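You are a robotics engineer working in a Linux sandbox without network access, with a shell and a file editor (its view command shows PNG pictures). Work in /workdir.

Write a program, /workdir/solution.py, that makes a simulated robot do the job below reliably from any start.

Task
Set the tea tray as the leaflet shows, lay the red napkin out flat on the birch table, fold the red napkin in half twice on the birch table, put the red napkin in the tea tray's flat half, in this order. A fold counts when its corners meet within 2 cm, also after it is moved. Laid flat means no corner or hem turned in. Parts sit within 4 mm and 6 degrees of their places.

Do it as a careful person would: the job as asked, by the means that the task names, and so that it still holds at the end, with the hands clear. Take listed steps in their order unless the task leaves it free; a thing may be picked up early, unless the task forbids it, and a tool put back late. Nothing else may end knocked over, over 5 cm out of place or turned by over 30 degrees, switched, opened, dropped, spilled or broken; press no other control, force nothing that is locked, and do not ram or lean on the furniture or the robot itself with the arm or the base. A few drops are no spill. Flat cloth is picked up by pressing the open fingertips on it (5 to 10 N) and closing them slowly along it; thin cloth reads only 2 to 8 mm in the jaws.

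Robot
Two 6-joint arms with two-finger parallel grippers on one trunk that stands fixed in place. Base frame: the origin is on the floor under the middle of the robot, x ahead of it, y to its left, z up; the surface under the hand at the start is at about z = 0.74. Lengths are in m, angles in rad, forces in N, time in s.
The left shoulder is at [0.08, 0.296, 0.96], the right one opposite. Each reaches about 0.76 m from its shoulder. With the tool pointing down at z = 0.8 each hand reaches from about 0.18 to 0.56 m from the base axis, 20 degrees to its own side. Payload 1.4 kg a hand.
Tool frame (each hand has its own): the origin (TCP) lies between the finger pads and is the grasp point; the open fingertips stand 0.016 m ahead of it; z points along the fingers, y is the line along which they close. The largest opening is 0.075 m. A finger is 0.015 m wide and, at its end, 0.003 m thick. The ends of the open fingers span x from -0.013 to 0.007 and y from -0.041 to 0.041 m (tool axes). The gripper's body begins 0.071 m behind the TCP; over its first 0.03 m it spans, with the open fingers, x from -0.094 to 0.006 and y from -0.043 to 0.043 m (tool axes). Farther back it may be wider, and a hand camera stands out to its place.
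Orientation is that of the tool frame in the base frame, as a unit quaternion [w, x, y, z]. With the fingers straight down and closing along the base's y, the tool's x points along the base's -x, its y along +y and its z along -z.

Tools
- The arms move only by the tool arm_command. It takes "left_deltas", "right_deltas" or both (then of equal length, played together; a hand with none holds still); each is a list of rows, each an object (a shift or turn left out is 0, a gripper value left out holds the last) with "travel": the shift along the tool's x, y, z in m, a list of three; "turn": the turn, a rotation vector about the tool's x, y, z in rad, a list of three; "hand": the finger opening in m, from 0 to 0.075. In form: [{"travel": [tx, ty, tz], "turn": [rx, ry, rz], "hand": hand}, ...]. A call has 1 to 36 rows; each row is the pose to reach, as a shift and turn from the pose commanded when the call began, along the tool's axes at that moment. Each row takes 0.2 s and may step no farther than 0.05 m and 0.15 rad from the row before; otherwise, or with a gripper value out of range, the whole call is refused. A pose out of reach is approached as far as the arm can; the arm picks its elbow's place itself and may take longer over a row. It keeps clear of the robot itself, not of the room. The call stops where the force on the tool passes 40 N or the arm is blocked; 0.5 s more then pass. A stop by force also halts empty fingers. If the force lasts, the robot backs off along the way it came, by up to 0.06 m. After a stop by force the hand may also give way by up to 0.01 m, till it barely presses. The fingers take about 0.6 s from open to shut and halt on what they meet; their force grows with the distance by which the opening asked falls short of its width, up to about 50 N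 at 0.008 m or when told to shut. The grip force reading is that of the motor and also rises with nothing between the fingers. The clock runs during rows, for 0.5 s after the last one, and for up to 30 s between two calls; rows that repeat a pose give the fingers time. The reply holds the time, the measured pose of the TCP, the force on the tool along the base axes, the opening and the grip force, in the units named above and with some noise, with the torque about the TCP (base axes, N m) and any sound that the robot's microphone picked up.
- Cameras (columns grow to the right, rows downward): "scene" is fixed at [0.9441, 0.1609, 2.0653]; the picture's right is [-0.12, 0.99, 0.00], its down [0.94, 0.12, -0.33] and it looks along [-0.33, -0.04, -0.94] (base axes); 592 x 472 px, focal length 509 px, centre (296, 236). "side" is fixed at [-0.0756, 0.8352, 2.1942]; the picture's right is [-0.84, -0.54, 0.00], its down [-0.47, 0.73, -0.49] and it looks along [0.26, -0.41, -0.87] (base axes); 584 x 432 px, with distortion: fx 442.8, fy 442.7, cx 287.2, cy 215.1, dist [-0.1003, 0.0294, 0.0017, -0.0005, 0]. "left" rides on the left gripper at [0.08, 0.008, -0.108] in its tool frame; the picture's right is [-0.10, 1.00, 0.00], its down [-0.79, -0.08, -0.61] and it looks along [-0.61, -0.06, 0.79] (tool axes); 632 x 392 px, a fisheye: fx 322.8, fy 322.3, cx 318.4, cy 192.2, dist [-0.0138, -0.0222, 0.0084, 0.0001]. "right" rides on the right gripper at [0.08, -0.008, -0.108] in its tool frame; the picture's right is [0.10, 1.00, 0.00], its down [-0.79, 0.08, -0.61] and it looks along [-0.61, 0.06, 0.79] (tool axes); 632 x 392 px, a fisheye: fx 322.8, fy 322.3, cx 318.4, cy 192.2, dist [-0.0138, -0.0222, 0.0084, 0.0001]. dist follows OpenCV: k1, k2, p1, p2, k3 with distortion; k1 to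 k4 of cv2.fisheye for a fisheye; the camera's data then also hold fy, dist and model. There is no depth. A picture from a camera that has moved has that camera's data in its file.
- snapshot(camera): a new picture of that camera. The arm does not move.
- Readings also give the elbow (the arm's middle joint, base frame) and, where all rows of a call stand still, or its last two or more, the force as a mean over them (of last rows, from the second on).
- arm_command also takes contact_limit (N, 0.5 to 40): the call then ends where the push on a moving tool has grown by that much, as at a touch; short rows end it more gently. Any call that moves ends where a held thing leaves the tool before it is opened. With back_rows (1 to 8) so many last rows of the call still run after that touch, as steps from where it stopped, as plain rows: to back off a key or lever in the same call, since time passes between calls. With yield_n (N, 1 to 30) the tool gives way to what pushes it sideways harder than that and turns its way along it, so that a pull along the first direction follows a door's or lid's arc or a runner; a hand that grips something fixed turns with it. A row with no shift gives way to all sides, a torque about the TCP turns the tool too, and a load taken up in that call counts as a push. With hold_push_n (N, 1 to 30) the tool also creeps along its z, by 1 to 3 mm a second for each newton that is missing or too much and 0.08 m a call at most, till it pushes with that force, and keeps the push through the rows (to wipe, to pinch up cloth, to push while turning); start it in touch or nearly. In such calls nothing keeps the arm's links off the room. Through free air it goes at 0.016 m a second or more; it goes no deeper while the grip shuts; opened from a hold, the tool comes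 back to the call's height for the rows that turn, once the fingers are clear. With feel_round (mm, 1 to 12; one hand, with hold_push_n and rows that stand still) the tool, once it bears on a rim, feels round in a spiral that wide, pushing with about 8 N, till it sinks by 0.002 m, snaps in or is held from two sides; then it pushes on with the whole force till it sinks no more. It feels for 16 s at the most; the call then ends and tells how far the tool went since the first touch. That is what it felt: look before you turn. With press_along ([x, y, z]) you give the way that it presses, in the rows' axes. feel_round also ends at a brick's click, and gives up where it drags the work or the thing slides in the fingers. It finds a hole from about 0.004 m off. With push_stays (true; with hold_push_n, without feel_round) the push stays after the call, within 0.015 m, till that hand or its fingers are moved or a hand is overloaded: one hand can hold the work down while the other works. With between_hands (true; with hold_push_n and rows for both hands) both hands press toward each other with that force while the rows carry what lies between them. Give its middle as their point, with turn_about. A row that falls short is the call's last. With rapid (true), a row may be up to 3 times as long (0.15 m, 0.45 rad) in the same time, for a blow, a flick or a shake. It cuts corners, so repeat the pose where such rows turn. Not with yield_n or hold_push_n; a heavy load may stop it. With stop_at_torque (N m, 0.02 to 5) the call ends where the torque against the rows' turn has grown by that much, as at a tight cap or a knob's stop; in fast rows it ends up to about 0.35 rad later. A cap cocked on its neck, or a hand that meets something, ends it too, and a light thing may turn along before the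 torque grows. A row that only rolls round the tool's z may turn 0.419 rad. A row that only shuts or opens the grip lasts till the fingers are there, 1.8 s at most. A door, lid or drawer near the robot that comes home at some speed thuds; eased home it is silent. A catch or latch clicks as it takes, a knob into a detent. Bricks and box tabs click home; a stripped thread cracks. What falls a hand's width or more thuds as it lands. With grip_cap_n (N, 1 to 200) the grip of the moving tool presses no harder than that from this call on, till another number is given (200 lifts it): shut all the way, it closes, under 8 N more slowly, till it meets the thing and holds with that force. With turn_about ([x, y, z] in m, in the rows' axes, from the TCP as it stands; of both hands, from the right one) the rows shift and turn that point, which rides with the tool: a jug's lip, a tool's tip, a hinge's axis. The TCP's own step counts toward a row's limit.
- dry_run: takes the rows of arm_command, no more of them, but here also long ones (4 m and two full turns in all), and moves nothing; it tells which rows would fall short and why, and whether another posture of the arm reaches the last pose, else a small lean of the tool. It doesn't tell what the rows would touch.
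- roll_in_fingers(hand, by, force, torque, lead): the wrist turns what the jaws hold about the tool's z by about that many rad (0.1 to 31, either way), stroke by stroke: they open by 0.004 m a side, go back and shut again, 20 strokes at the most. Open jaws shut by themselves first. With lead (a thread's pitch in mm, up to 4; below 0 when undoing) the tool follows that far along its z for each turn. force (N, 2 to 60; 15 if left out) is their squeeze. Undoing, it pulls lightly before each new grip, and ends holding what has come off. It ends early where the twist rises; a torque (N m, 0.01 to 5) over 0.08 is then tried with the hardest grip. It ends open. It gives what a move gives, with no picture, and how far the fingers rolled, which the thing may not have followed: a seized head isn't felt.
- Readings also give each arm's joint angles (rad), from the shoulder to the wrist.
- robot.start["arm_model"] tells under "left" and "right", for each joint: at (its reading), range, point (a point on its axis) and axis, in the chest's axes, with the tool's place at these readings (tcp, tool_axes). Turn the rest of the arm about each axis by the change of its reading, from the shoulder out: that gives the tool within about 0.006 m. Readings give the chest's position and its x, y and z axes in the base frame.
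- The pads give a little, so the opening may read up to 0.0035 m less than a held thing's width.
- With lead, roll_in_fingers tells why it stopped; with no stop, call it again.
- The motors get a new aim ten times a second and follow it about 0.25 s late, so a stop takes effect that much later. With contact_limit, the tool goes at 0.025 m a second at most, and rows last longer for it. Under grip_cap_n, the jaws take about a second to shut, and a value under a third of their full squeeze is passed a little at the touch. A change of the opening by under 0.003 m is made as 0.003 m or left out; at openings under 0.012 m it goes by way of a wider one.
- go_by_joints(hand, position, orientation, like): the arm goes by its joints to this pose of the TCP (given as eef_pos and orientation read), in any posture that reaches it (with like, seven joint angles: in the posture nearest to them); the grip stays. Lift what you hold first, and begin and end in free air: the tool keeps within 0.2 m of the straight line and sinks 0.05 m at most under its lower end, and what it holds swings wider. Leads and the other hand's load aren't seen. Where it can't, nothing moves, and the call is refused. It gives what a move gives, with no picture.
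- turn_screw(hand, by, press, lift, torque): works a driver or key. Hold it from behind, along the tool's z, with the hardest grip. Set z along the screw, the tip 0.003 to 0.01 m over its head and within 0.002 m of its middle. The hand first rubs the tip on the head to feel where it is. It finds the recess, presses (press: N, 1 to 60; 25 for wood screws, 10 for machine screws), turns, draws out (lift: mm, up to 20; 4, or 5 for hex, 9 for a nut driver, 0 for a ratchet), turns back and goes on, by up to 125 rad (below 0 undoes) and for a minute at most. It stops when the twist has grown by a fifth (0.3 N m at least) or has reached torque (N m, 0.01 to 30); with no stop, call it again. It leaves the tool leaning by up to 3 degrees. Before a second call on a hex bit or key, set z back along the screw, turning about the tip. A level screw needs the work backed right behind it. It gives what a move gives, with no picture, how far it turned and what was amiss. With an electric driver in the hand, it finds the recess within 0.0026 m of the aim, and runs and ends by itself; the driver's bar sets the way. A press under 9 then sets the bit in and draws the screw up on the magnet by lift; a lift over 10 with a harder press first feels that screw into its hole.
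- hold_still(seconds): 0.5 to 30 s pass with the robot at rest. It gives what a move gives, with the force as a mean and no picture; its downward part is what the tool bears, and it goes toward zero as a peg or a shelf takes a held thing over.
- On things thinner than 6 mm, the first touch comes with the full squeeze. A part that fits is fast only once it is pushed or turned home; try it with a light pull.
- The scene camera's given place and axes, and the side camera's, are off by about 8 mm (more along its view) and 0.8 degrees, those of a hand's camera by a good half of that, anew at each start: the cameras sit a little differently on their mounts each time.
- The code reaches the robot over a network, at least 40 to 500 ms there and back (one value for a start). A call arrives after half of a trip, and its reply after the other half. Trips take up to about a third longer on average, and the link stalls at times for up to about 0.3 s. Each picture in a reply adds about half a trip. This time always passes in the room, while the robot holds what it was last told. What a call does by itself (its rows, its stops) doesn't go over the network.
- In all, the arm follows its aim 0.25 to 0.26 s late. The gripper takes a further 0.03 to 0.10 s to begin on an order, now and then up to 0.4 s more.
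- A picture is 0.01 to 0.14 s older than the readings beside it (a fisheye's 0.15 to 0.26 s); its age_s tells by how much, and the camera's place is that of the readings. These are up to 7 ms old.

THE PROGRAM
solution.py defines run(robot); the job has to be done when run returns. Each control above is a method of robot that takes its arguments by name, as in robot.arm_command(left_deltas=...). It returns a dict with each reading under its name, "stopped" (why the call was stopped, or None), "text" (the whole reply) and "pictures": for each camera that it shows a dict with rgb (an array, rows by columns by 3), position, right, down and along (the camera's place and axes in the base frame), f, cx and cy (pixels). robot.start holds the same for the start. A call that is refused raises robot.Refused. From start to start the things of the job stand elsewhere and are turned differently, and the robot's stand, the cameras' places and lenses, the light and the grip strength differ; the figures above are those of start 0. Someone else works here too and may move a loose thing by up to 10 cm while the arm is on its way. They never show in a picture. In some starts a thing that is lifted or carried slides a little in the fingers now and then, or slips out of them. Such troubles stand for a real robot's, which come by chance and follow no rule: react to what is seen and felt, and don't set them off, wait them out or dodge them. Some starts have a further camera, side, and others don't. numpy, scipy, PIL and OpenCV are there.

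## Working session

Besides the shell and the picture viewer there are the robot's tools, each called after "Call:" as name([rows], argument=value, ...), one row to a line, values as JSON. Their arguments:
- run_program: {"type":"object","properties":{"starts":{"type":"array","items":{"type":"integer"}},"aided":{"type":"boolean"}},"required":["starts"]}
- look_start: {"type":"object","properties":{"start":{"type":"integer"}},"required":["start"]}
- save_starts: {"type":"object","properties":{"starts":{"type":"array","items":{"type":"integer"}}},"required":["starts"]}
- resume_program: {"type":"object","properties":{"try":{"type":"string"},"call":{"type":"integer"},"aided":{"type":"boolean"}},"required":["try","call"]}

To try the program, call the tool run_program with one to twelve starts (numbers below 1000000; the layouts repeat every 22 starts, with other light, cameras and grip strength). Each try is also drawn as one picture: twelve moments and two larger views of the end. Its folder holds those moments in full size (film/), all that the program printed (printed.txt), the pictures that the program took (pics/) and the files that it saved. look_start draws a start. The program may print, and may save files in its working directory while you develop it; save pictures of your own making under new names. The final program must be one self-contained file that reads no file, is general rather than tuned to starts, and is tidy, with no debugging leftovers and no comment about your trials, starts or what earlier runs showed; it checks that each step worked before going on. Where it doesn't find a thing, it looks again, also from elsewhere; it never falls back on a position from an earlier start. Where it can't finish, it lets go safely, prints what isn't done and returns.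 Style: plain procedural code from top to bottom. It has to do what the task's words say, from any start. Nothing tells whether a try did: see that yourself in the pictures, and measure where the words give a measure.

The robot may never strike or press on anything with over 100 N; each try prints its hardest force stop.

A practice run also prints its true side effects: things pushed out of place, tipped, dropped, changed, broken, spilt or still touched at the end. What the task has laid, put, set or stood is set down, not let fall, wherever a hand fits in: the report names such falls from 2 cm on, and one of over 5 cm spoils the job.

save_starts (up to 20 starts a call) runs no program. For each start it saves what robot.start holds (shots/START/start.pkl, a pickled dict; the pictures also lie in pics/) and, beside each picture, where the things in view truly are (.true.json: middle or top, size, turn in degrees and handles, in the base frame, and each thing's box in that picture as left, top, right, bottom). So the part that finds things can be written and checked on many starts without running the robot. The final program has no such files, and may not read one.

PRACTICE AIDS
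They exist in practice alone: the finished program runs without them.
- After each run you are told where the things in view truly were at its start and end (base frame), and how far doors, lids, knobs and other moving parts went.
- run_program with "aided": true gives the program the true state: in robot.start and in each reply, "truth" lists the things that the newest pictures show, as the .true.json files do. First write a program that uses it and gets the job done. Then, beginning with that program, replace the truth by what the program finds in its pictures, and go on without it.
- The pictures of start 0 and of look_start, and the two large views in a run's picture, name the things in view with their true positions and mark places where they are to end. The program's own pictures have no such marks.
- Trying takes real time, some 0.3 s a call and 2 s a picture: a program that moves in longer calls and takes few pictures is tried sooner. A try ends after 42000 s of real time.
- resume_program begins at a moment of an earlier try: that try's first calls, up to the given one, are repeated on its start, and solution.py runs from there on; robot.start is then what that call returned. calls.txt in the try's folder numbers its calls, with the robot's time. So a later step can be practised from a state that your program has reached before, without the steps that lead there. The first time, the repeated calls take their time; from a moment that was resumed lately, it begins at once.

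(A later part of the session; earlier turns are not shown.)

Call:
run_program(starts=[154,155,156,159,160,161,163,166,167,174], aided=true)

```text
start 154: the program ran to its end; ended at 798 s after 366 calls; force stops 0; side effects: none; picture: runs/048_start154/film.png
truly, at the start (base frame, m): wooden tea tray middle [0.516, 0.351, 0.751], turned -86.0 degrees; tea cup middle [0.338, 0.543, 0.784], turned 59.0 degrees; mint tea tin middle [0.294, 0.283, 0.778], turned -112.0 degrees; sugar pot middle [0.341, 0.213, 0.77], turned 107.0 degrees; tea infuser middle [0.315, 0.46, 0.775], turned -90.0 degrees; cup lid middle [0.315, 0.37, 0.763], turned -90.0 degrees; sugar pot lid middle [0.285, 0.121, 0.757], turned -139.0 degrees; red napkin middle [0.42, -0.223, 0.756], its own corners [[0.445, -0.117, 0.765], [0.452, -0.228, 0.741], [0.47, -0.364, 0.75], [0.321, -0.165, 0.741]], 35% lying open; birch table top [0.63, 0.17, 0.74], turned -90.0 degrees; tea tray's flat half top [0.522, 0.274, 0.745], turned -86.0 degrees; drying board middle [0.315, 0.34, 0.744], turned -90.0 degrees
truly, at the end (base frame, m): wooden tea tray middle [0.516, 0.351, 0.751], turned -86.0 degrees; tea cup middle [0.338, 0.553, 0.784], turned 58.0 degrees; mint tea tin middle [0.288, 0.294, 0.778], turned -114.0 degrees; sugar pot middle [0.333, 0.223, 0.77], turned 106.0 degrees; tea infuser middle [0.313, 0.471, 0.775], turned -91.0 degrees; cup lid middle [0.311, 0.381, 0.763], turned -91.0 degrees; sugar pot lid middle [0.269, 0.145, 0.757], turned -146.0 degrees; red napkin middle [0.334, -0.102, 0.734], its own corners [[0.484, 0.058, 0.741], [0.482, -0.252, 0.747], [0.232, -0.255, 0.688], [0.223, 0.046, 0.686]], 84% lying open; birch table top [0.63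, 0.17, 0.74], turned -90.0 degrees; tea tray's flat half top [0.522, 0.274, 0.745], turned -86.0 degrees; moisture meter middle [0.25, -0.617, 0.91], turned 90.0 degrees; drying board middle [0.31, 0.351, 0.744], turned -91.0 degrees

start 155: the program ran to its end; ended at 635 s after 331 calls; force stops 0; side effects: none; picture: runs/048_start155/film.png
truly, at the start (base frame, m): wooden tea tray middle [0.597, 0.328, 0.751], turned -90.0 degrees; tea cup middle [0.407, 0.533, 0.784], turned 14.0 degrees; mint tea tin middle [0.441, 0.246, 0.778], turned -9.0 degrees; sugar pot middle [0.429, 0.168, 0.77], turned 73.0 degrees; tea infuser middle [0.415, 0.41, 0.775], turned -90.0 degrees; cup lid middle [0.415, 0.32, 0.763], turned -90.0 degrees; sugar pot lid middle [0.392, 0.089, 0.757], turned -18.0 degrees; red napkin middle [0.475, -0.276, 0.756], its own corners [[0.496, -0.175, 0.761], [0.502, -0.27, 0.741], [0.552, -0.415, 0.761], [0.412, -0.248, 0.741]], 36% lying open; birch table top [0.73, 0.12, 0.74], turned -90.0 degrees; tea tray's flat half top [0.598, 0.251, 0.745], turned -90.0 degrees; drying board middle [0.415, 0.29, 0.744], turned -90.0 degrees
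truly, at the end (base frame, m): wooden tea tray middle [0.597, 0.328, 0.751], turned -90.0 degrees; tea cup middle [0.408, 0.545, 0.784], turned 13.0 degrees; mint tea tin middle [0.436, 0.258, 0.778], turned -10.0 degrees; sugar pot middle [0.422, 0.18, 0.77], turned 71.0 degrees; tea infuser middle [0.413, 0.422, 0.775], turned -91.0 degrees; cup lid middle [0.411, 0.332, 0.763], turned -91.0 degrees; sugar pot lid middle [0.383, 0.102, 0.757], turned -20.0 degrees; red napkin middle [0.532, -0.162, 0.741], its own corners [[0.696, -0.316, 0.741], [0.38, -0.314, 0.741], [0.371, -0.014, 0.746], [0.677, -0.004, 0.741]], 99% lying open; birch table top [0.73, 0.12, 0.74], turned -90.0 degrees; tea tray's flat half top [0.598, 0.251, 0.745], turned -90.0 degrees; drying board middle [0.411, 0.302, 0.744], turned -91.0 degrees

start 156: the program ran to its end; ended at 757 s after 361 calls; force stops 0; side effects: none; picture: runs/048_start156/film.png
truly, at the start (base frame, m): wooden tea tray middle [0.506, 0.338, 0.751], turned -89.0 degrees; tea cup middle [0.294, 0.544, 0.784], turned 162.0 degrees; mint tea tin middle [0.306, 0.262, 0.778], turned -24.0 degrees; sugar pot middle [0.303, 0.187, 0.77], turned -137.0 degrees; tea infuser middle [0.293, 0.449, 0.775], turned -5.0 degrees; cup lid middle [0.281, 0.362, 0.763], turned 121.0 degrees; sugar pot lid middle [0.277, 0.111, 0.757], turned 56.0 degrees; red napkin middle [0.441, -0.239, 0.758], its own corners [[0.493, -0.146, 0.749], [0.486, -0.255, 0.741], [0.436, -0.402, 0.741], [0.358, -0.151, 0.741]], 37% lying open; birch table top [0.63, 0.17, 0.74], turned -90.0 degrees; tea tray's flat half top [0.508, 0.261, 0.745], turned -89.0 degrees; drying board middle [0.315, 0.34, 0.744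], turned -90.0 degrees
truly, at the end (base frame, m): wooden tea tray middle [0.506, 0.338, 0.751], turned -89.0 degrees; tea cup middle [0.294, 0.553, 0.784], turned 161.0 degrees; mint tea tin middle [0.3, 0.27, 0.778], turned -26.0 degrees; sugar pot middle [0.295, 0.195, 0.77], turned -138.0 degrees; tea infuser middle [0.291, 0.458, 0.775], turned -6.0 degrees; cup lid middle [0.277, 0.371, 0.763], turned 120.0 degrees; sugar pot lid middle [0.258, 0.126, 0.755], turned 75.0 degrees; red napkin middle [0.415, -0.118, 0.743], its own corners [[0.249, 0.017, 0.746], [0.268, -0.213, 0.741], [0.566, -0.269, 0.743], [0.556, 0.038, 0.75]], 91% lying open; birch table top [0.63, 0.17, 0.74], turned -90.0 degrees; tea tray's flat half top [0.508, 0.261, 0.745], turned -89.0 degrees; drying board middle [0.311, 0.348, 0.744], turned -91.0 degrees; tea tray leaflet middle [0.761, 0.258, 0.873], turned -96.0 degrees

start 159: the program ran to its end; ended at 394 s after 191 calls; force stops 0; side effects: none; picture: runs/048_start159/film.png
truly, at the start (base frame, m): wooden tea tray middle [0.61, 0.28, 0.751], turned -90.0 degrees; tea cup middle [0.445, 0.522, 0.784], turned 81.0 degrees; mint tea tin middle [0.431, 0.219, 0.778], turned 89.0 degrees; sugar pot middle [0.395, 0.136, 0.77], turned -2.0 degrees; tea infuser middle [0.454, 0.409, 0.775], turned -5.0 degrees; cup lid middle [0.415, 0.32, 0.763], turned -90.0 degrees; sugar pot lid middle [0.399, 0.028, 0.753], turned -24.0 degrees; red napkin middle [0.483, -0.246, 0.756], its own corners [[0.554, -0.147, 0.747], [0.507, -0.269, 0.74], [0.499, -0.416, 0.741], [0.391, -0.176, 0.741]], 38% lying open; birch table top [0.73, 0.12, 0.74], turned -90.0 degrees; tea tray's flat half top [0.61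, 0.204, 0.745], turned -90.0 degrees; drying board middle [0.415, 0.29, 0.744], turned -90.0 degrees
truly, at the end (base frame, m): wooden tea tray middle [0.61, 0.28, 0.751], turned -90.0 degrees; tea cup middle [0.445, 0.522, 0.784], turned 81.0 degrees; mint tea tin middle [0.431, 0.219, 0.778], turned 89.0 degrees; sugar pot middle [0.395, 0.136, 0.77], turned -2.0 degrees; tea infuser middle [0.454, 0.409, 0.775], turned -5.0 degrees; cup lid middle [0.415, 0.32, 0.763], turned -90.0 degrees; sugar pot lid middle [0.41, 0.03, 0.754], turned -33.0 degrees; red napkin middle [0.52, -0.171, 0.741], its own corners [[0.662, -0.003, 0.741], [0.685, -0.312, 0.743], [0.375, -0.335, 0.741], [0.354, -0.027, 0.748]], 99% lying open; birch table top [0.73, 0.12, 0.74], turned -90.0 degrees; tea tray's flat half top [0.61, 0.204, 0.745], turned -90.0 degrees; moisture meter middle [0.35, -0.667, 0.91], turned 90.0 degrees; copper watering jug middle [0.138, -0.731, 0.962], turned -70.0 degrees; drying board middle [0.415, 0.29, 0.744], turned -90.0 degrees; soaking bowl middle [-0.07, -0.68, 0.928], turned 90.0 degrees; seed jar lid middle [0.01, -0.85, 0.984], turned 90.0 degrees; seed jar middle [0.01, -0.85, 0.944], turned 90.0 degrees

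start 160: the program ran to its end; ended at 743 s after 328 calls; force stops 0; side effects: none; picture: runs/048_start160/film.png
truly, at the start (base frame, m): wooden tea tray middle [0.61, 0.33, 0.751], turned -90.0 degrees; tea cup middle [0.418, 0.569, 0.784], turned 83.0 degrees; mint tea tin middle [0.469, 0.303, 0.775], turned 174.0 degrees; sugar pot middle [0.415, 0.204, 0.77], turned -90.0 degrees; tea infuser middle [0.383, 0.462, 0.775], turned -169.0 degrees; cup lid middle [0.362, 0.288, 0.76], turned -29.0 degrees; sugar pot lid middle [0.367, 0.085, 0.754], turned -91.0 degrees; red napkin middle [0.483, -0.253, 0.759], its own corners [[0.546, -0.15, 0.754], [0.513, -0.265, 0.741], [0.499, -0.401, 0.766], [0.389, -0.182, 0.741]], 32% lying open; birch table top [0.73, 0.17, 0.74], turned -90.0 degrees; tea tray's flat half top [0.61, 0.254, 0.745], turned -90.0 degrees; drying board middle [0.415, 0.34, 0.744], turned -90.0 degrees
truly, at the end (base frame, m): wooden tea tray middle [0.61, 0.33, 0.751], turned -90.0 degrees; tea cup middle [0.419, 0.581, 0.784], turned 81.0 degrees; mint tea tin middle [0.468, 0.308, 0.774], turned 165.0 degrees; sugar pot middle [0.407, 0.216, 0.77], turned -92.0 degrees; tea infuser middle [0.381, 0.475, 0.775], turned -171.0 degrees; cup lid middle [0.356, 0.296, 0.76], turned -16.0 degrees; sugar pot lid middle [0.339, 0.113, 0.749], turned -96.0 degrees; red napkin middle [0.479, -0.125, 0.741], its own corners [[0.618, 0.046, 0.741], [0.648, -0.259, 0.747], [0.34, -0.293, 0.741], [0.312, -0.003, 0.745]], 100% lying open; birch table top [0.73, 0.17, 0.74], turned -90.0 degrees; tea tray's flat half top [0.61, 0.254, 0.745], turned -90.0 degrees; drying board middle [0.41, 0.352, 0.744], turned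 -92.0 degrees

start 161: the program ran to its end; ended at 662 s after 294 calls; force stops 0; side effects: none; picture: runs/048_start161/film.png
truly, at the start (base frame, m): wooden tea tray middle [0.664, 0.275, 0.751], turned -96.0 degrees; tea cup middle [0.444, 0.467, 0.784], turned -176.0 degrees; mint tea tin middle [0.41, 0.175, 0.775], turned -36.0 degrees; sugar pot middle [0.465, 0.104, 0.77], turned -90.0 degrees; tea infuser middle [0.406, 0.366, 0.771], turned 122.0 degrees; cup lid middle [0.468, 0.256, 0.763], turned -102.0 degrees; sugar pot lid middle [0.448, -0.021, 0.754], turned 94.0 degrees; red napkin middle [0.521, -0.326, 0.76], its own corners [[0.564, -0.221, 0.749], [0.545, -0.319, 0.741], [0.541, -0.467, 0.778], [0.465, -0.267, 0.741]], 32% lying open; birch table top [0.78, 0.07, 0.74], turned -90.0 degrees; tea tray's flat half top [0.656, 0.199, 0.745], turned -96.0 degrees; drying board middle [0.465, 0.24, 0.744], turned -90.0 degrees
truly, at the end (base frame, m): wooden tea tray middle [0.664, 0.275, 0.751], turned -96.0 degrees; tea cup middle [0.444, 0.467, 0.784], turned -176.0 degrees; mint tea tin middle [0.41, 0.175, 0.775], turned -35.0 degrees; sugar pot middle [0.465, 0.104, 0.77], turned -90.0 degrees; tea infuser middle [0.406, 0.366, 0.771], turned 123.0 degrees; cup lid middle [0.468, 0.256, 0.763], turned -102.0 degrees; sugar pot lid middle [0.439, -0.014, 0.756], turned 74.0 degrees; red napkin middle [0.584, -0.213, 0.741], its own corners [[0.747, -0.064, 0.741], [0.734, -0.371, 0.746], [0.422, -0.36, 0.741], [0.435, -0.056, 0.741]], 99% lying open; birch table top [0.78, 0.07, 0.74], turned -90.0 degrees; tea tray's flat half top [0.656, 0.199, 0.745], turned -96.0 degrees; drying board middle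 [0.465, 0.24, 0.744], turned -90.0 degrees

start 163: the program ran to its end; ended at 686 s after 350 calls; force stops 0; side effects: none; picture: runs/048_start163/film.png
truly, at the start (base frame, m): wooden tea tray middle [0.502, 0.376, 0.751], turned -91.0 degrees; tea cup middle [0.284, 0.558, 0.784], turned 169.0 degrees; mint tea tin middle [0.285, 0.292, 0.778], turned 147.0 degrees; sugar pot middle [0.276, 0.215, 0.77], turned 24.0 degrees; tea infuser middle [0.315, 0.46, 0.775], turned -90.0 degrees; cup lid middle [0.266, 0.382, 0.761], turned -172.0 degrees; sugar pot lid middle [0.315, 0.127, 0.757], turned -90.0 degrees; red napkin middle [0.469, -0.253, 0.758], its own corners [[0.477, -0.165, 0.764], [0.503, -0.249, 0.741], [0.531, -0.391, 0.741], [0.34, -0.208, 0.741]], 36% lying open; birch table top [0.63, 0.17, 0.74], turned -90.0 degrees; tea tray's flat half top [0.501, 0.3, 0.745], turned -91.0 degrees; drying board middle [0.315, 0.34, 0.744], turned -90.0 degrees
truly, at the end (base frame, m): wooden tea tray middle [0.502, 0.376, 0.751], turned -91.0 degrees; tea cup middle [0.285, 0.577, 0.784], turned 167.0 degrees; mint tea tin middle [0.275, 0.311, 0.778], turned 145.0 degrees; sugar pot middle [0.264, 0.234, 0.77], turned 23.0 degrees; tea infuser middle [0.312, 0.478, 0.775], turned -92.0 degrees; cup lid middle [0.255, 0.396, 0.76], turned -153.0 degrees; sugar pot lid middle [0.3, 0.143, 0.757], turned -92.0 degrees; red napkin middle [0.334, -0.118, 0.734], its own corners [[0.487, 0.038, 0.741], [0.479, -0.268, 0.748], [0.233, -0.271, 0.687], [0.231, 0.032, 0.686]], 86% lying open; birch table top [0.63, 0.17, 0.74], turned -90.0 degrees; tea tray's flat half top [0.501, 0.3, 0.745], turned -91.0 degrees; moisture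 meter middle [0.25, -0.617, 0.91], turned 90.0 degrees; drying board middle [0.307, 0.36, 0.744], turned -93.0 degrees

start 166: the program ran to its end; ended at 299 s after 156 calls; force stops 0; side effects: none; picture: runs/048_start166/film.png
truly, at the start (base frame, m): wooden tea tray middle [0.563, 0.294, 0.751], turned -92.0 degrees; tea cup middle [0.417, 0.553, 0.781], turned -53.0 degrees; mint tea tin middle [0.342, 0.226, 0.778], turned -7.0 degrees; sugar pot middle [0.313, 0.157, 0.767], turned -17.0 degrees; tea infuser middle [0.391, 0.425, 0.775], turned 56.0 degrees; cup lid middle [0.365, 0.32, 0.763], turned -90.0 degrees; sugar pot lid middle [0.315, 0.083, 0.754], turned 167.0 degrees; red napkin middle [0.453, -0.322, 0.757], its own corners [[0.495, -0.206, 0.766], [0.474, -0.309, 0.741], [0.489, -0.489, 0.741], [0.329, -0.26, 0.741]], 38% lying open; birch table top [0.68, 0.12, 0.74], turned -90.0 degrees; tea tray's flat half top [0.56, 0.218, 0.745], turned -92.0 degrees; drying board middle [0.365, 0.29, 0.744], turned -90.0 degrees
truly, at the end (base frame, m): wooden tea tray middle [0.563, 0.294, 0.751], turned -92.0 degrees; tea cup middle [0.417, 0.553, 0.781], turned -53.0 degrees; mint tea tin middle [0.342, 0.226, 0.778], turned -7.0 degrees; sugar pot middle [0.313, 0.157, 0.767], turned -17.0 degrees; tea infuser middle [0.391, 0.425, 0.775], turned 56.0 degrees; cup lid middle [0.365, 0.32, 0.763], turned -90.0 degrees; sugar pot lid middle [0.312, 0.09, 0.753], turned 169.0 degrees; red napkin middle [0.482, -0.158, 0.741], its own corners [[0.629, 0.01, 0.741], [0.641, -0.302, 0.742], [0.335, -0.315, 0.741], [0.317, -0.021, 0.741]], 98% lying open; birch table top [0.68, 0.12, 0.74], turned -90.0 degrees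; tea tray's flat half top [0.56, 0.218, 0.745], turned -92.0 degrees; moisture meter middle [0.3, -0.667, 0.91], turned 90.0 degrees; copper watering jug middle [0.088, -0.731, 0.962], turned -70.0 degrees; drying board middle [0.365, 0.29, 0.744], turned -90.0 degrees; soaking bowl middle [-0.12, -0.68, 0.928], turned 90.0 degrees; seedling tray middle [0.57, -0.71, 0.934], turned 90.0 degrees

start 167: the program ran to its end; ended at 735 s after 342 calls; force stops 0; side effects: none; picture: runs/048_start167/film.png
truly, at the start (base frame, m): wooden tea tray middle [0.569, 0.284, 0.751], turned -89.0 degrees; tea cup middle [0.348, 0.529, 0.784], turned -12.0 degrees; mint tea tin middle [0.327, 0.224, 0.778], turned -50.0 degrees; sugar pot middle [0.365, 0.154, 0.77], turned -90.0 degrees; tea infuser middle [0.397, 0.416, 0.775], turned -113.0 degrees; cup lid middle [0.375, 0.31, 0.763], turned 5.0 degrees; sugar pot lid middle [0.365, 0.077, 0.757], turned -90.0 degrees; red napkin middle [0.477, -0.283, 0.757], its own corners [[0.556, -0.195, 0.752], [0.523, -0.302, 0.741], [0.476, -0.438, 0.761], [0.379, -0.205, 0.741]], 37% lying open; birch table top [0.68, 0.12, 0.74], turned -90.0 degrees; tea tray's flat half top [0.569, 0.207, 0.745], turned -89.0 degrees; drying board middle [0.365, 0.29, 0.744], turned -90.0 degrees
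truly, at the end (base frame, m): wooden tea tray middle [0.569, 0.284, 0.751], turned -89.0 degrees; tea cup middle [0.349, 0.541, 0.784], turned -13.0 degrees; mint tea tin middle [0.32, 0.236, 0.778], turned -51.0 degrees; sugar pot middle [0.356, 0.165, 0.77], turned -91.0 degrees; tea infuser middle [0.395, 0.426, 0.775], turned -115.0 degrees; cup lid middle [0.37, 0.321, 0.763], turned 3.0 degrees; sugar pot lid middle [0.355, 0.088, 0.757], turned -91.0 degrees; red napkin middle [0.464, -0.157, 0.741], its own corners [[0.615, 0.004, 0.741], [0.62, -0.303, 0.747], [0.313, -0.312, 0.741], [0.318, -0.012, 0.75]], 100% lying open; birch table top [0.68, 0.12, 0.74], turned -90.0 degrees; tea tray's flat half top [0.569, 0.207, 0.745], turned -89.0 degrees; moisture meter middle [0.3, -0.667, 0.91], turned 90.0 degrees; drying board middle [0.359, 0.302, 0.744], turned -92.0 degrees

start 174: the program ran to its end; ended at 693 s after 341 calls; force stops 0; side effects: none; picture: runs/048_start174/film.png
truly, at the start (base frame, m): wooden tea tray middle [0.568, 0.291, 0.751], turned -92.0 degrees; tea cup middle [0.363, 0.521, 0.784], turned 32.0 degrees; mint tea tin middle [0.365, 0.234, 0.778], turned -90.0 degrees; sugar pot middle [0.336, 0.152, 0.77], turned -163.0 degrees; tea infuser middle [0.399, 0.413, 0.775], turned 170.0 degrees; cup lid middle [0.344, 0.319, 0.763], turned -148.0 degrees; sugar pot lid middle [0.365, 0.077, 0.757], turned -90.0 degrees; red napkin middle [0.426, -0.322, 0.758], its own corners [[0.483, -0.221, 0.753], [0.465, -0.343, 0.741], [0.438, -0.483, 0.743], [0.309, -0.254, 0.741]], 35% lying open; birch table top [0.68, 0.12, 0.74], turned -90.0 degrees; tea tray's flat half top [0.565, 0.215, 0.745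], turned -92.0 degrees; drying board middle [0.365, 0.29, 0.744], turned -90.0 degrees
truly, at the end (base frame, m): wooden tea tray middle [0.568, 0.291, 0.751], turned -92.0 degrees; tea cup middle [0.364, 0.512, 0.784], turned 32.0 degrees; mint tea tin middle [0.366, 0.225, 0.778], turned -90.0 degrees; sugar pot middle [0.337, 0.143, 0.77], turned -163.0 degrees; tea infuser middle [0.4, 0.405, 0.775], turned 170.0 degrees; cup lid middle [0.345, 0.309, 0.763], turned -147.0 degrees; sugar pot lid middle [0.366, 0.068, 0.757], turned -90.0 degrees; red napkin middle [0.384, -0.16, 0.734], its own corners [[0.533, -0.001, 0.741], [0.537, -0.31, 0.741], [0.283, -0.313, 0.687], [0.271, -0.018, 0.689]], 85% lying open; birch table top [0.68, 0.12, 0.74], turned -90.0 degrees; tea tray's flat half top [0.565, 0.215, 0.745], turned -92.0 degrees; moisture meter middle [0.3, -0.667, 0.91], turned 90.0 degrees; drying board middle [0.366, 0.279, 0.744], turned -90.0 degrees
```

```bash
cd /workdir; python3 cs.py 048 flat scene 16 0.39; for s in 154 163 166 174; do echo $s; paste -d' ' <(grep "^FLAT" runs/048_start$s/dbg.txt | cut -c6-100| tr -d ".'") <(grep "^SHOT.* flat" runs/048_start$s/dbg.txt | sed 's/.*open/open/; s/ w \[.*//; s/diag.*z/z/') | tr -s ' '; done
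```

```text
154
[] 0331 [154 241 190 162] [23 16 15 3] 37 lacks [ 43 116 144 163] open 0.35 top 54 sides [114, 137, 249, 135] z [25, 1, 10, 1]
[spread] 0604 [253 155 256 352] [12 12 8 26] 15 lacks [ 4 2 114 119] open 0.61 top 46 sides [137, 247, 317, 212] z [9, 1, 1, 1]
[comb] 0701 [325 227 203 363] [30 20 0 22] 21 lacks [ 5 5 64 130] open 0.7 top 41 sides [213, 308, 317, 191] z [1, 8, 1, 1]
[lay] 0964 [306 303 308 306] [13 13 8 2] 13 lacks [17 14 3 14] open 0.96 top 30 sides [307, 279, 291, 308] z [1, 7, 30, 1]
[push] 0822 [257 304 253 317] [1 5 1 3] 5 lacks [52 53 7 4] open 0.83 top 7 sides [305, 270, 302, 254] z [1, 7, -57, -53]
[draw] 1001 [308 317 307 310] [ 4 5 10 3] 8 lacks [4 4 4 6] open 0.99 top 9 sides [310, 309, 304, 310] z [1, 7, 1, 1]
[push] 0778 [317 257 306 224] [2 2 6 3] 16 lacks [85 42 4 7] open 0.78 top 8 sides [308, 276, 296, 237] z [1, 7, -53, -91]
[draw] 0931 [316 319 309 269] [ 3 14 6 4] 22 lacks [42 4 6 6] open 0.93 top 27 sides [311, 310, 258, 311] z [1, 7, 1, 1]
[draw] 0908 [313 313 312 259] [ 4 14 11 5] 19 lacks [53 4 12 9] open 0.9 top 29 sides [307, 310, 248, 309] z [1, 7, 1, 1]
[lay] 0993 [317 308 306 308] [15 5 7 2] 10 lacks [11 5 5 9] open 0.98 top 10 sides [308, 299, 302, 309] z [1, 7, 1, 7]
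[push] 0837 [318 257 305 259] [2 4 6 2] 4 lacks [ 1 1 57 52] open 0.84 top 7 sides [307, 259, 299, 262] z [1, 7, -56, -52]
[draw] 1008 [309 318 309 312] [10 4 9 2] 7 lacks [9 3 2 5] open 0.99 top 7 sides [311, 310, 300, 310] z [1, 7, 1, 7]
[draw] 1004 [310 313 309 313] [10 4 7 3] 7 lacks [4 9 5 2] open 1.0 top 7 sides [311, 308, 300, 310] z [1, 7, 1, 7]
[push] 1004 [309 313 309 313] [10 4 7 3] 7 lacks [4 9 5 2] open 1.0 top 7 sides [311, 308, 300, 310] z [1, 7, 1, 7]
[draw] 10 [305 310 314 311] [4 5 2 9] 7 lacks [5 8 7 1] open 0.99 top 11 sides [312, 302, 302, 311] z [1, 7, 1, 7]
[lay] 0975 [307 302 311 313] [27 8 5 3] 19 lacks [13 25 6 3] open 0.97 top 14 sides [311, 292, 286, 303] z [1, 7, 1, 1]
163
[] 0326 [148 160 234 210] [ 5 25 16 23] 38 lacks [ 5 141 113 187] open 0.36 top 55 sides [91, 145, 265, 145] z [24, 1, 1, 1]
[spread] 0703 [274 148 342 372] [ 6 44 10 58] 39 lacks [ 4 2 72 151] open 0.71 top 38 sides [132, 260, 312, 261] z [1, 1, 1, 1]
[comb] 0831 [312 220 299 328] [ 7 13 8 19] 20 lacks [10 5 10 89] open 0.82 top 34 sides [245, 306, 315, 237] z [1, 8, 1, 1]
[miss] 0846 [305 242 289 323] [12 9 18 21] 16 lacks [17 10 8 79] open 0.85 top 32 sides [255, 300, 305, 243] z [1, 8, 1, 1]
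[comb] 0929 [323 309 290 292] [14 12 9 31] 23 lacks [ 7 11 57 10] open 0.93 top 24 sides [270, 305, 307, 265] z [14, 8, 1, 1]
[lay] 0912 [313 254 309 318] [17 1 7 6] 11 lacks [46 12 7 8] open 0.89 top 19 sides [305, 227, 299, 308] z [1, 8, 1, 1]
[stroke] 091 [267 309 294 314] [ 3 8 5 11] 15 lacks [42 15 7 7] open 0.91 top 19 sides [304, 233, 298, 307] z [1, 8, 1, 1]
[push] 0875 [317 294 308 257] [ 5 26 7 4] 23 lacks [41 49 8 5] open 0.87 top 12 sides [306, 231, 294, 256] z [1, 8, 1, -51]
[draw] 1006 [308 314 311 314] [ 7 5 10 5] 7 lacks [6 5 3 8] open 0.99 top 8 sides [309, 307, 304, 312] z [1, 8, 1, 1]
[push] 0833 [317 257 306 258] [5 0 7 3] 5 lacks [ 2 1 53 58] open 0.84 top 8 sides [304, 255, 310, 261] z [1, 8, -55, -55]
[draw] 1028 [309 323 308 320] [ 5 2 12 3] 9 lacks [1 1 1 7] open 1.0 top 8 sides [306, 309, 305, 313] z [1, 8, 1, -1]
[draw] 1005 [316 310 313 308] [ 3 12 5 7] 9 lacks [3 6 8 4] open 0.99 top 8 sides [308, 309, 304, 312] z [1, 8, 1, 1]
[lay] 0961 [302 296 314 310] [22 8 9 4] 17 lacks [26 11 2 20] open 0.95 top 14 sides [309, 279, 298, 302] z [1, 8, 1, 1]
[comb] 099 [309 309 305 313] [11 9 3 9] 8 lacks [10 9 9 5] open 0.99 top 10 sides [306, 302, 304, 304] z [1, 8, 1, 4]
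[push] 0847 [313 262 309 263] [4 2 8 3] 5 lacks [ 3 1 48 52] open 0.86 top 8 sides [305, 261, 294, 267] z [1, 8, -50, -50]
[draw] 1009 [309 312 312 314] [9 7 8 3] 6 lacks [8 7 1 7] open 0.99 top 8 sides [309, 308, 300, 312] z [1, 8, 1, 5]
166
[] 0359 [165 158 243 215] [ 6 20 5 11] 37 lacks [ 8 116 111 195] open 0.38 top 56 sides [108, 181, 279, 176] z [26, 1, 1, 1]
[spread] 0699 [317 141 277 364] [40 15 1 27] 23 lacks [ 23 1 60 122] open 0.7 top 48 sides [163, 230, 311, 273] z [2, 0, -25, 1]
[comb] 0832 [267 297 263 318] [ 4 6 25 7] 21 lacks [ 2 2 45 54] open 0.83 top 34 sides [262, 268, 310, 288] z [1, 1, 1, 1]
[lay] 0993 [311 302 314 310] [8 9 6 3] 7 lacks [ 8 10 1 8] open 0.98 top 11 sides [311, 304, 294, 311] z [1, 2, 1, 1]
[push] 0828 [317 258 309 251] [2 2 5 3] 3 lacks [ 1 1 59 55] open 0.85 top 4 sides [308, 262, 299, 261] z [1, 2, -54, -55]
[draw] 1002 [306 314 312 311] [7 6 8 3] 6 lacks [8 8 2 5] open 0.99 top 8 sides [312, 311, 296, 312] z [1, 2, 1, 1]
[draw] 0995 [307 305 313 314] [7 6 6 4] 5 lacks [8 8 1 8] open 0.98 top 9 sides [312, 306, 295, 314] z [1, 2, 1, 1]
174
[] 0316 [164 121 238 211] [ 4 6 3 15] 31 lacks [ 1 117 113 236] open 0.35 top 58 sides [124, 143, 263, 178] z [13, 1, 3, 1]
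[spread] 0562 [236 181 377 415] [ 2 16 1 163] 71 lacks [ 78 108 12 112] open 0.59 top 49 sides [180, 270, 252, 226] z [4, 3, -65, 1]
[comb] 0808 [329 206 302 322] [41 12 1 13] 34 lacks [ 31 9 7 106] open 0.81 top 31 sides [197, 300, 309, 301] z [1, 1, -26, 1]
[draw] 0826 [310 211 314 316] [ 4 9 3 16] 9 lacks [ 7 10 8 101] open 0.83 top 28 sides [201, 309, 309, 312] z [1, 1, 1, 1]
[miss] 082 [310 211 314 316] [ 4 9 3 26] 15 lacks [ 7 20 8 101] open 0.82 top 28 sides [201, 309, 298, 305] z [1, 1, 1, 1]
[comb] 0858 [308 253 296 295] [5 9 3 8] 12 lacks [ 9 13 7 58] open 0.86 top 35 sides [255, 307, 305, 290] z [7, 1, 1, 1]
[lay] 0981 [312 304 308 310] [22 9 6 3] 17 lacks [22 10 3 9] open 0.97 top 12 sides [309, 301, 286, 299] z [1, 1, 1, 1]
[push] 0847 [315 267 308 255] [3 2 5 3] 3 lacks [54 43 3 6] open 0.86 top 5 sides [308, 277, 303, 258] z [1, 1, -41, -51]
[draw] 1007 [307 314 312 314] [8 7 8 4] 5 lacks [8 7 2 6] open 1.0 top 7 sides [311, 309, 301, 310] z [1, 1, 1, 6]
[push] 0831 [318 254 309 256] [5 3 6 3] 4 lacks [ 2 3 57 55] open 0.84 top 5 sides [307, 261, 304, 260] z [1, 1, -55, -53]
[draw] 0765 [309 240 305 240] [4 1 6 6] 5 lacks [ 1 4 73 75] open 0.79 top 4 sides [307, 254, 300, 246] z [1, 1, -74, -74]
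[draw] 1005 [308 314 309 314] [8 7 8 6] 6 lacks [8 7 4 7] open 0.99 top 7 sides [310, 310, 300, 307] z [1, 1, 1, 6]
[lay] 0987 [313 305 310 313] [23 19 6 4] 15 lacks [19 22 3 7] open 0.97 top 20 sides [310, 275, 281, 301] z [1, 1, 1, 11]
[draw] 0996 [306 313 315 310] [20 12 8 4] 14 lacks [22 11 3 5] open 0.98 top 12 sides [312, 303, 286, 300] z [1, 1, 1, 11]
[push] 0833 [316 254 311 258] [6 3 6 4] 4 lacks [ 2 4 57 54] open 0.85 top 5 sides [310, 249, 289, 269] z [1, 1, -51, -47]
[draw] 1012 [309 314 312 315] [14 8 7 5] 9 lacks [13 6 2 5] open 0.99 top 11 sides [312, 311, 291, 304] z [1, 1, 1, 11]
```

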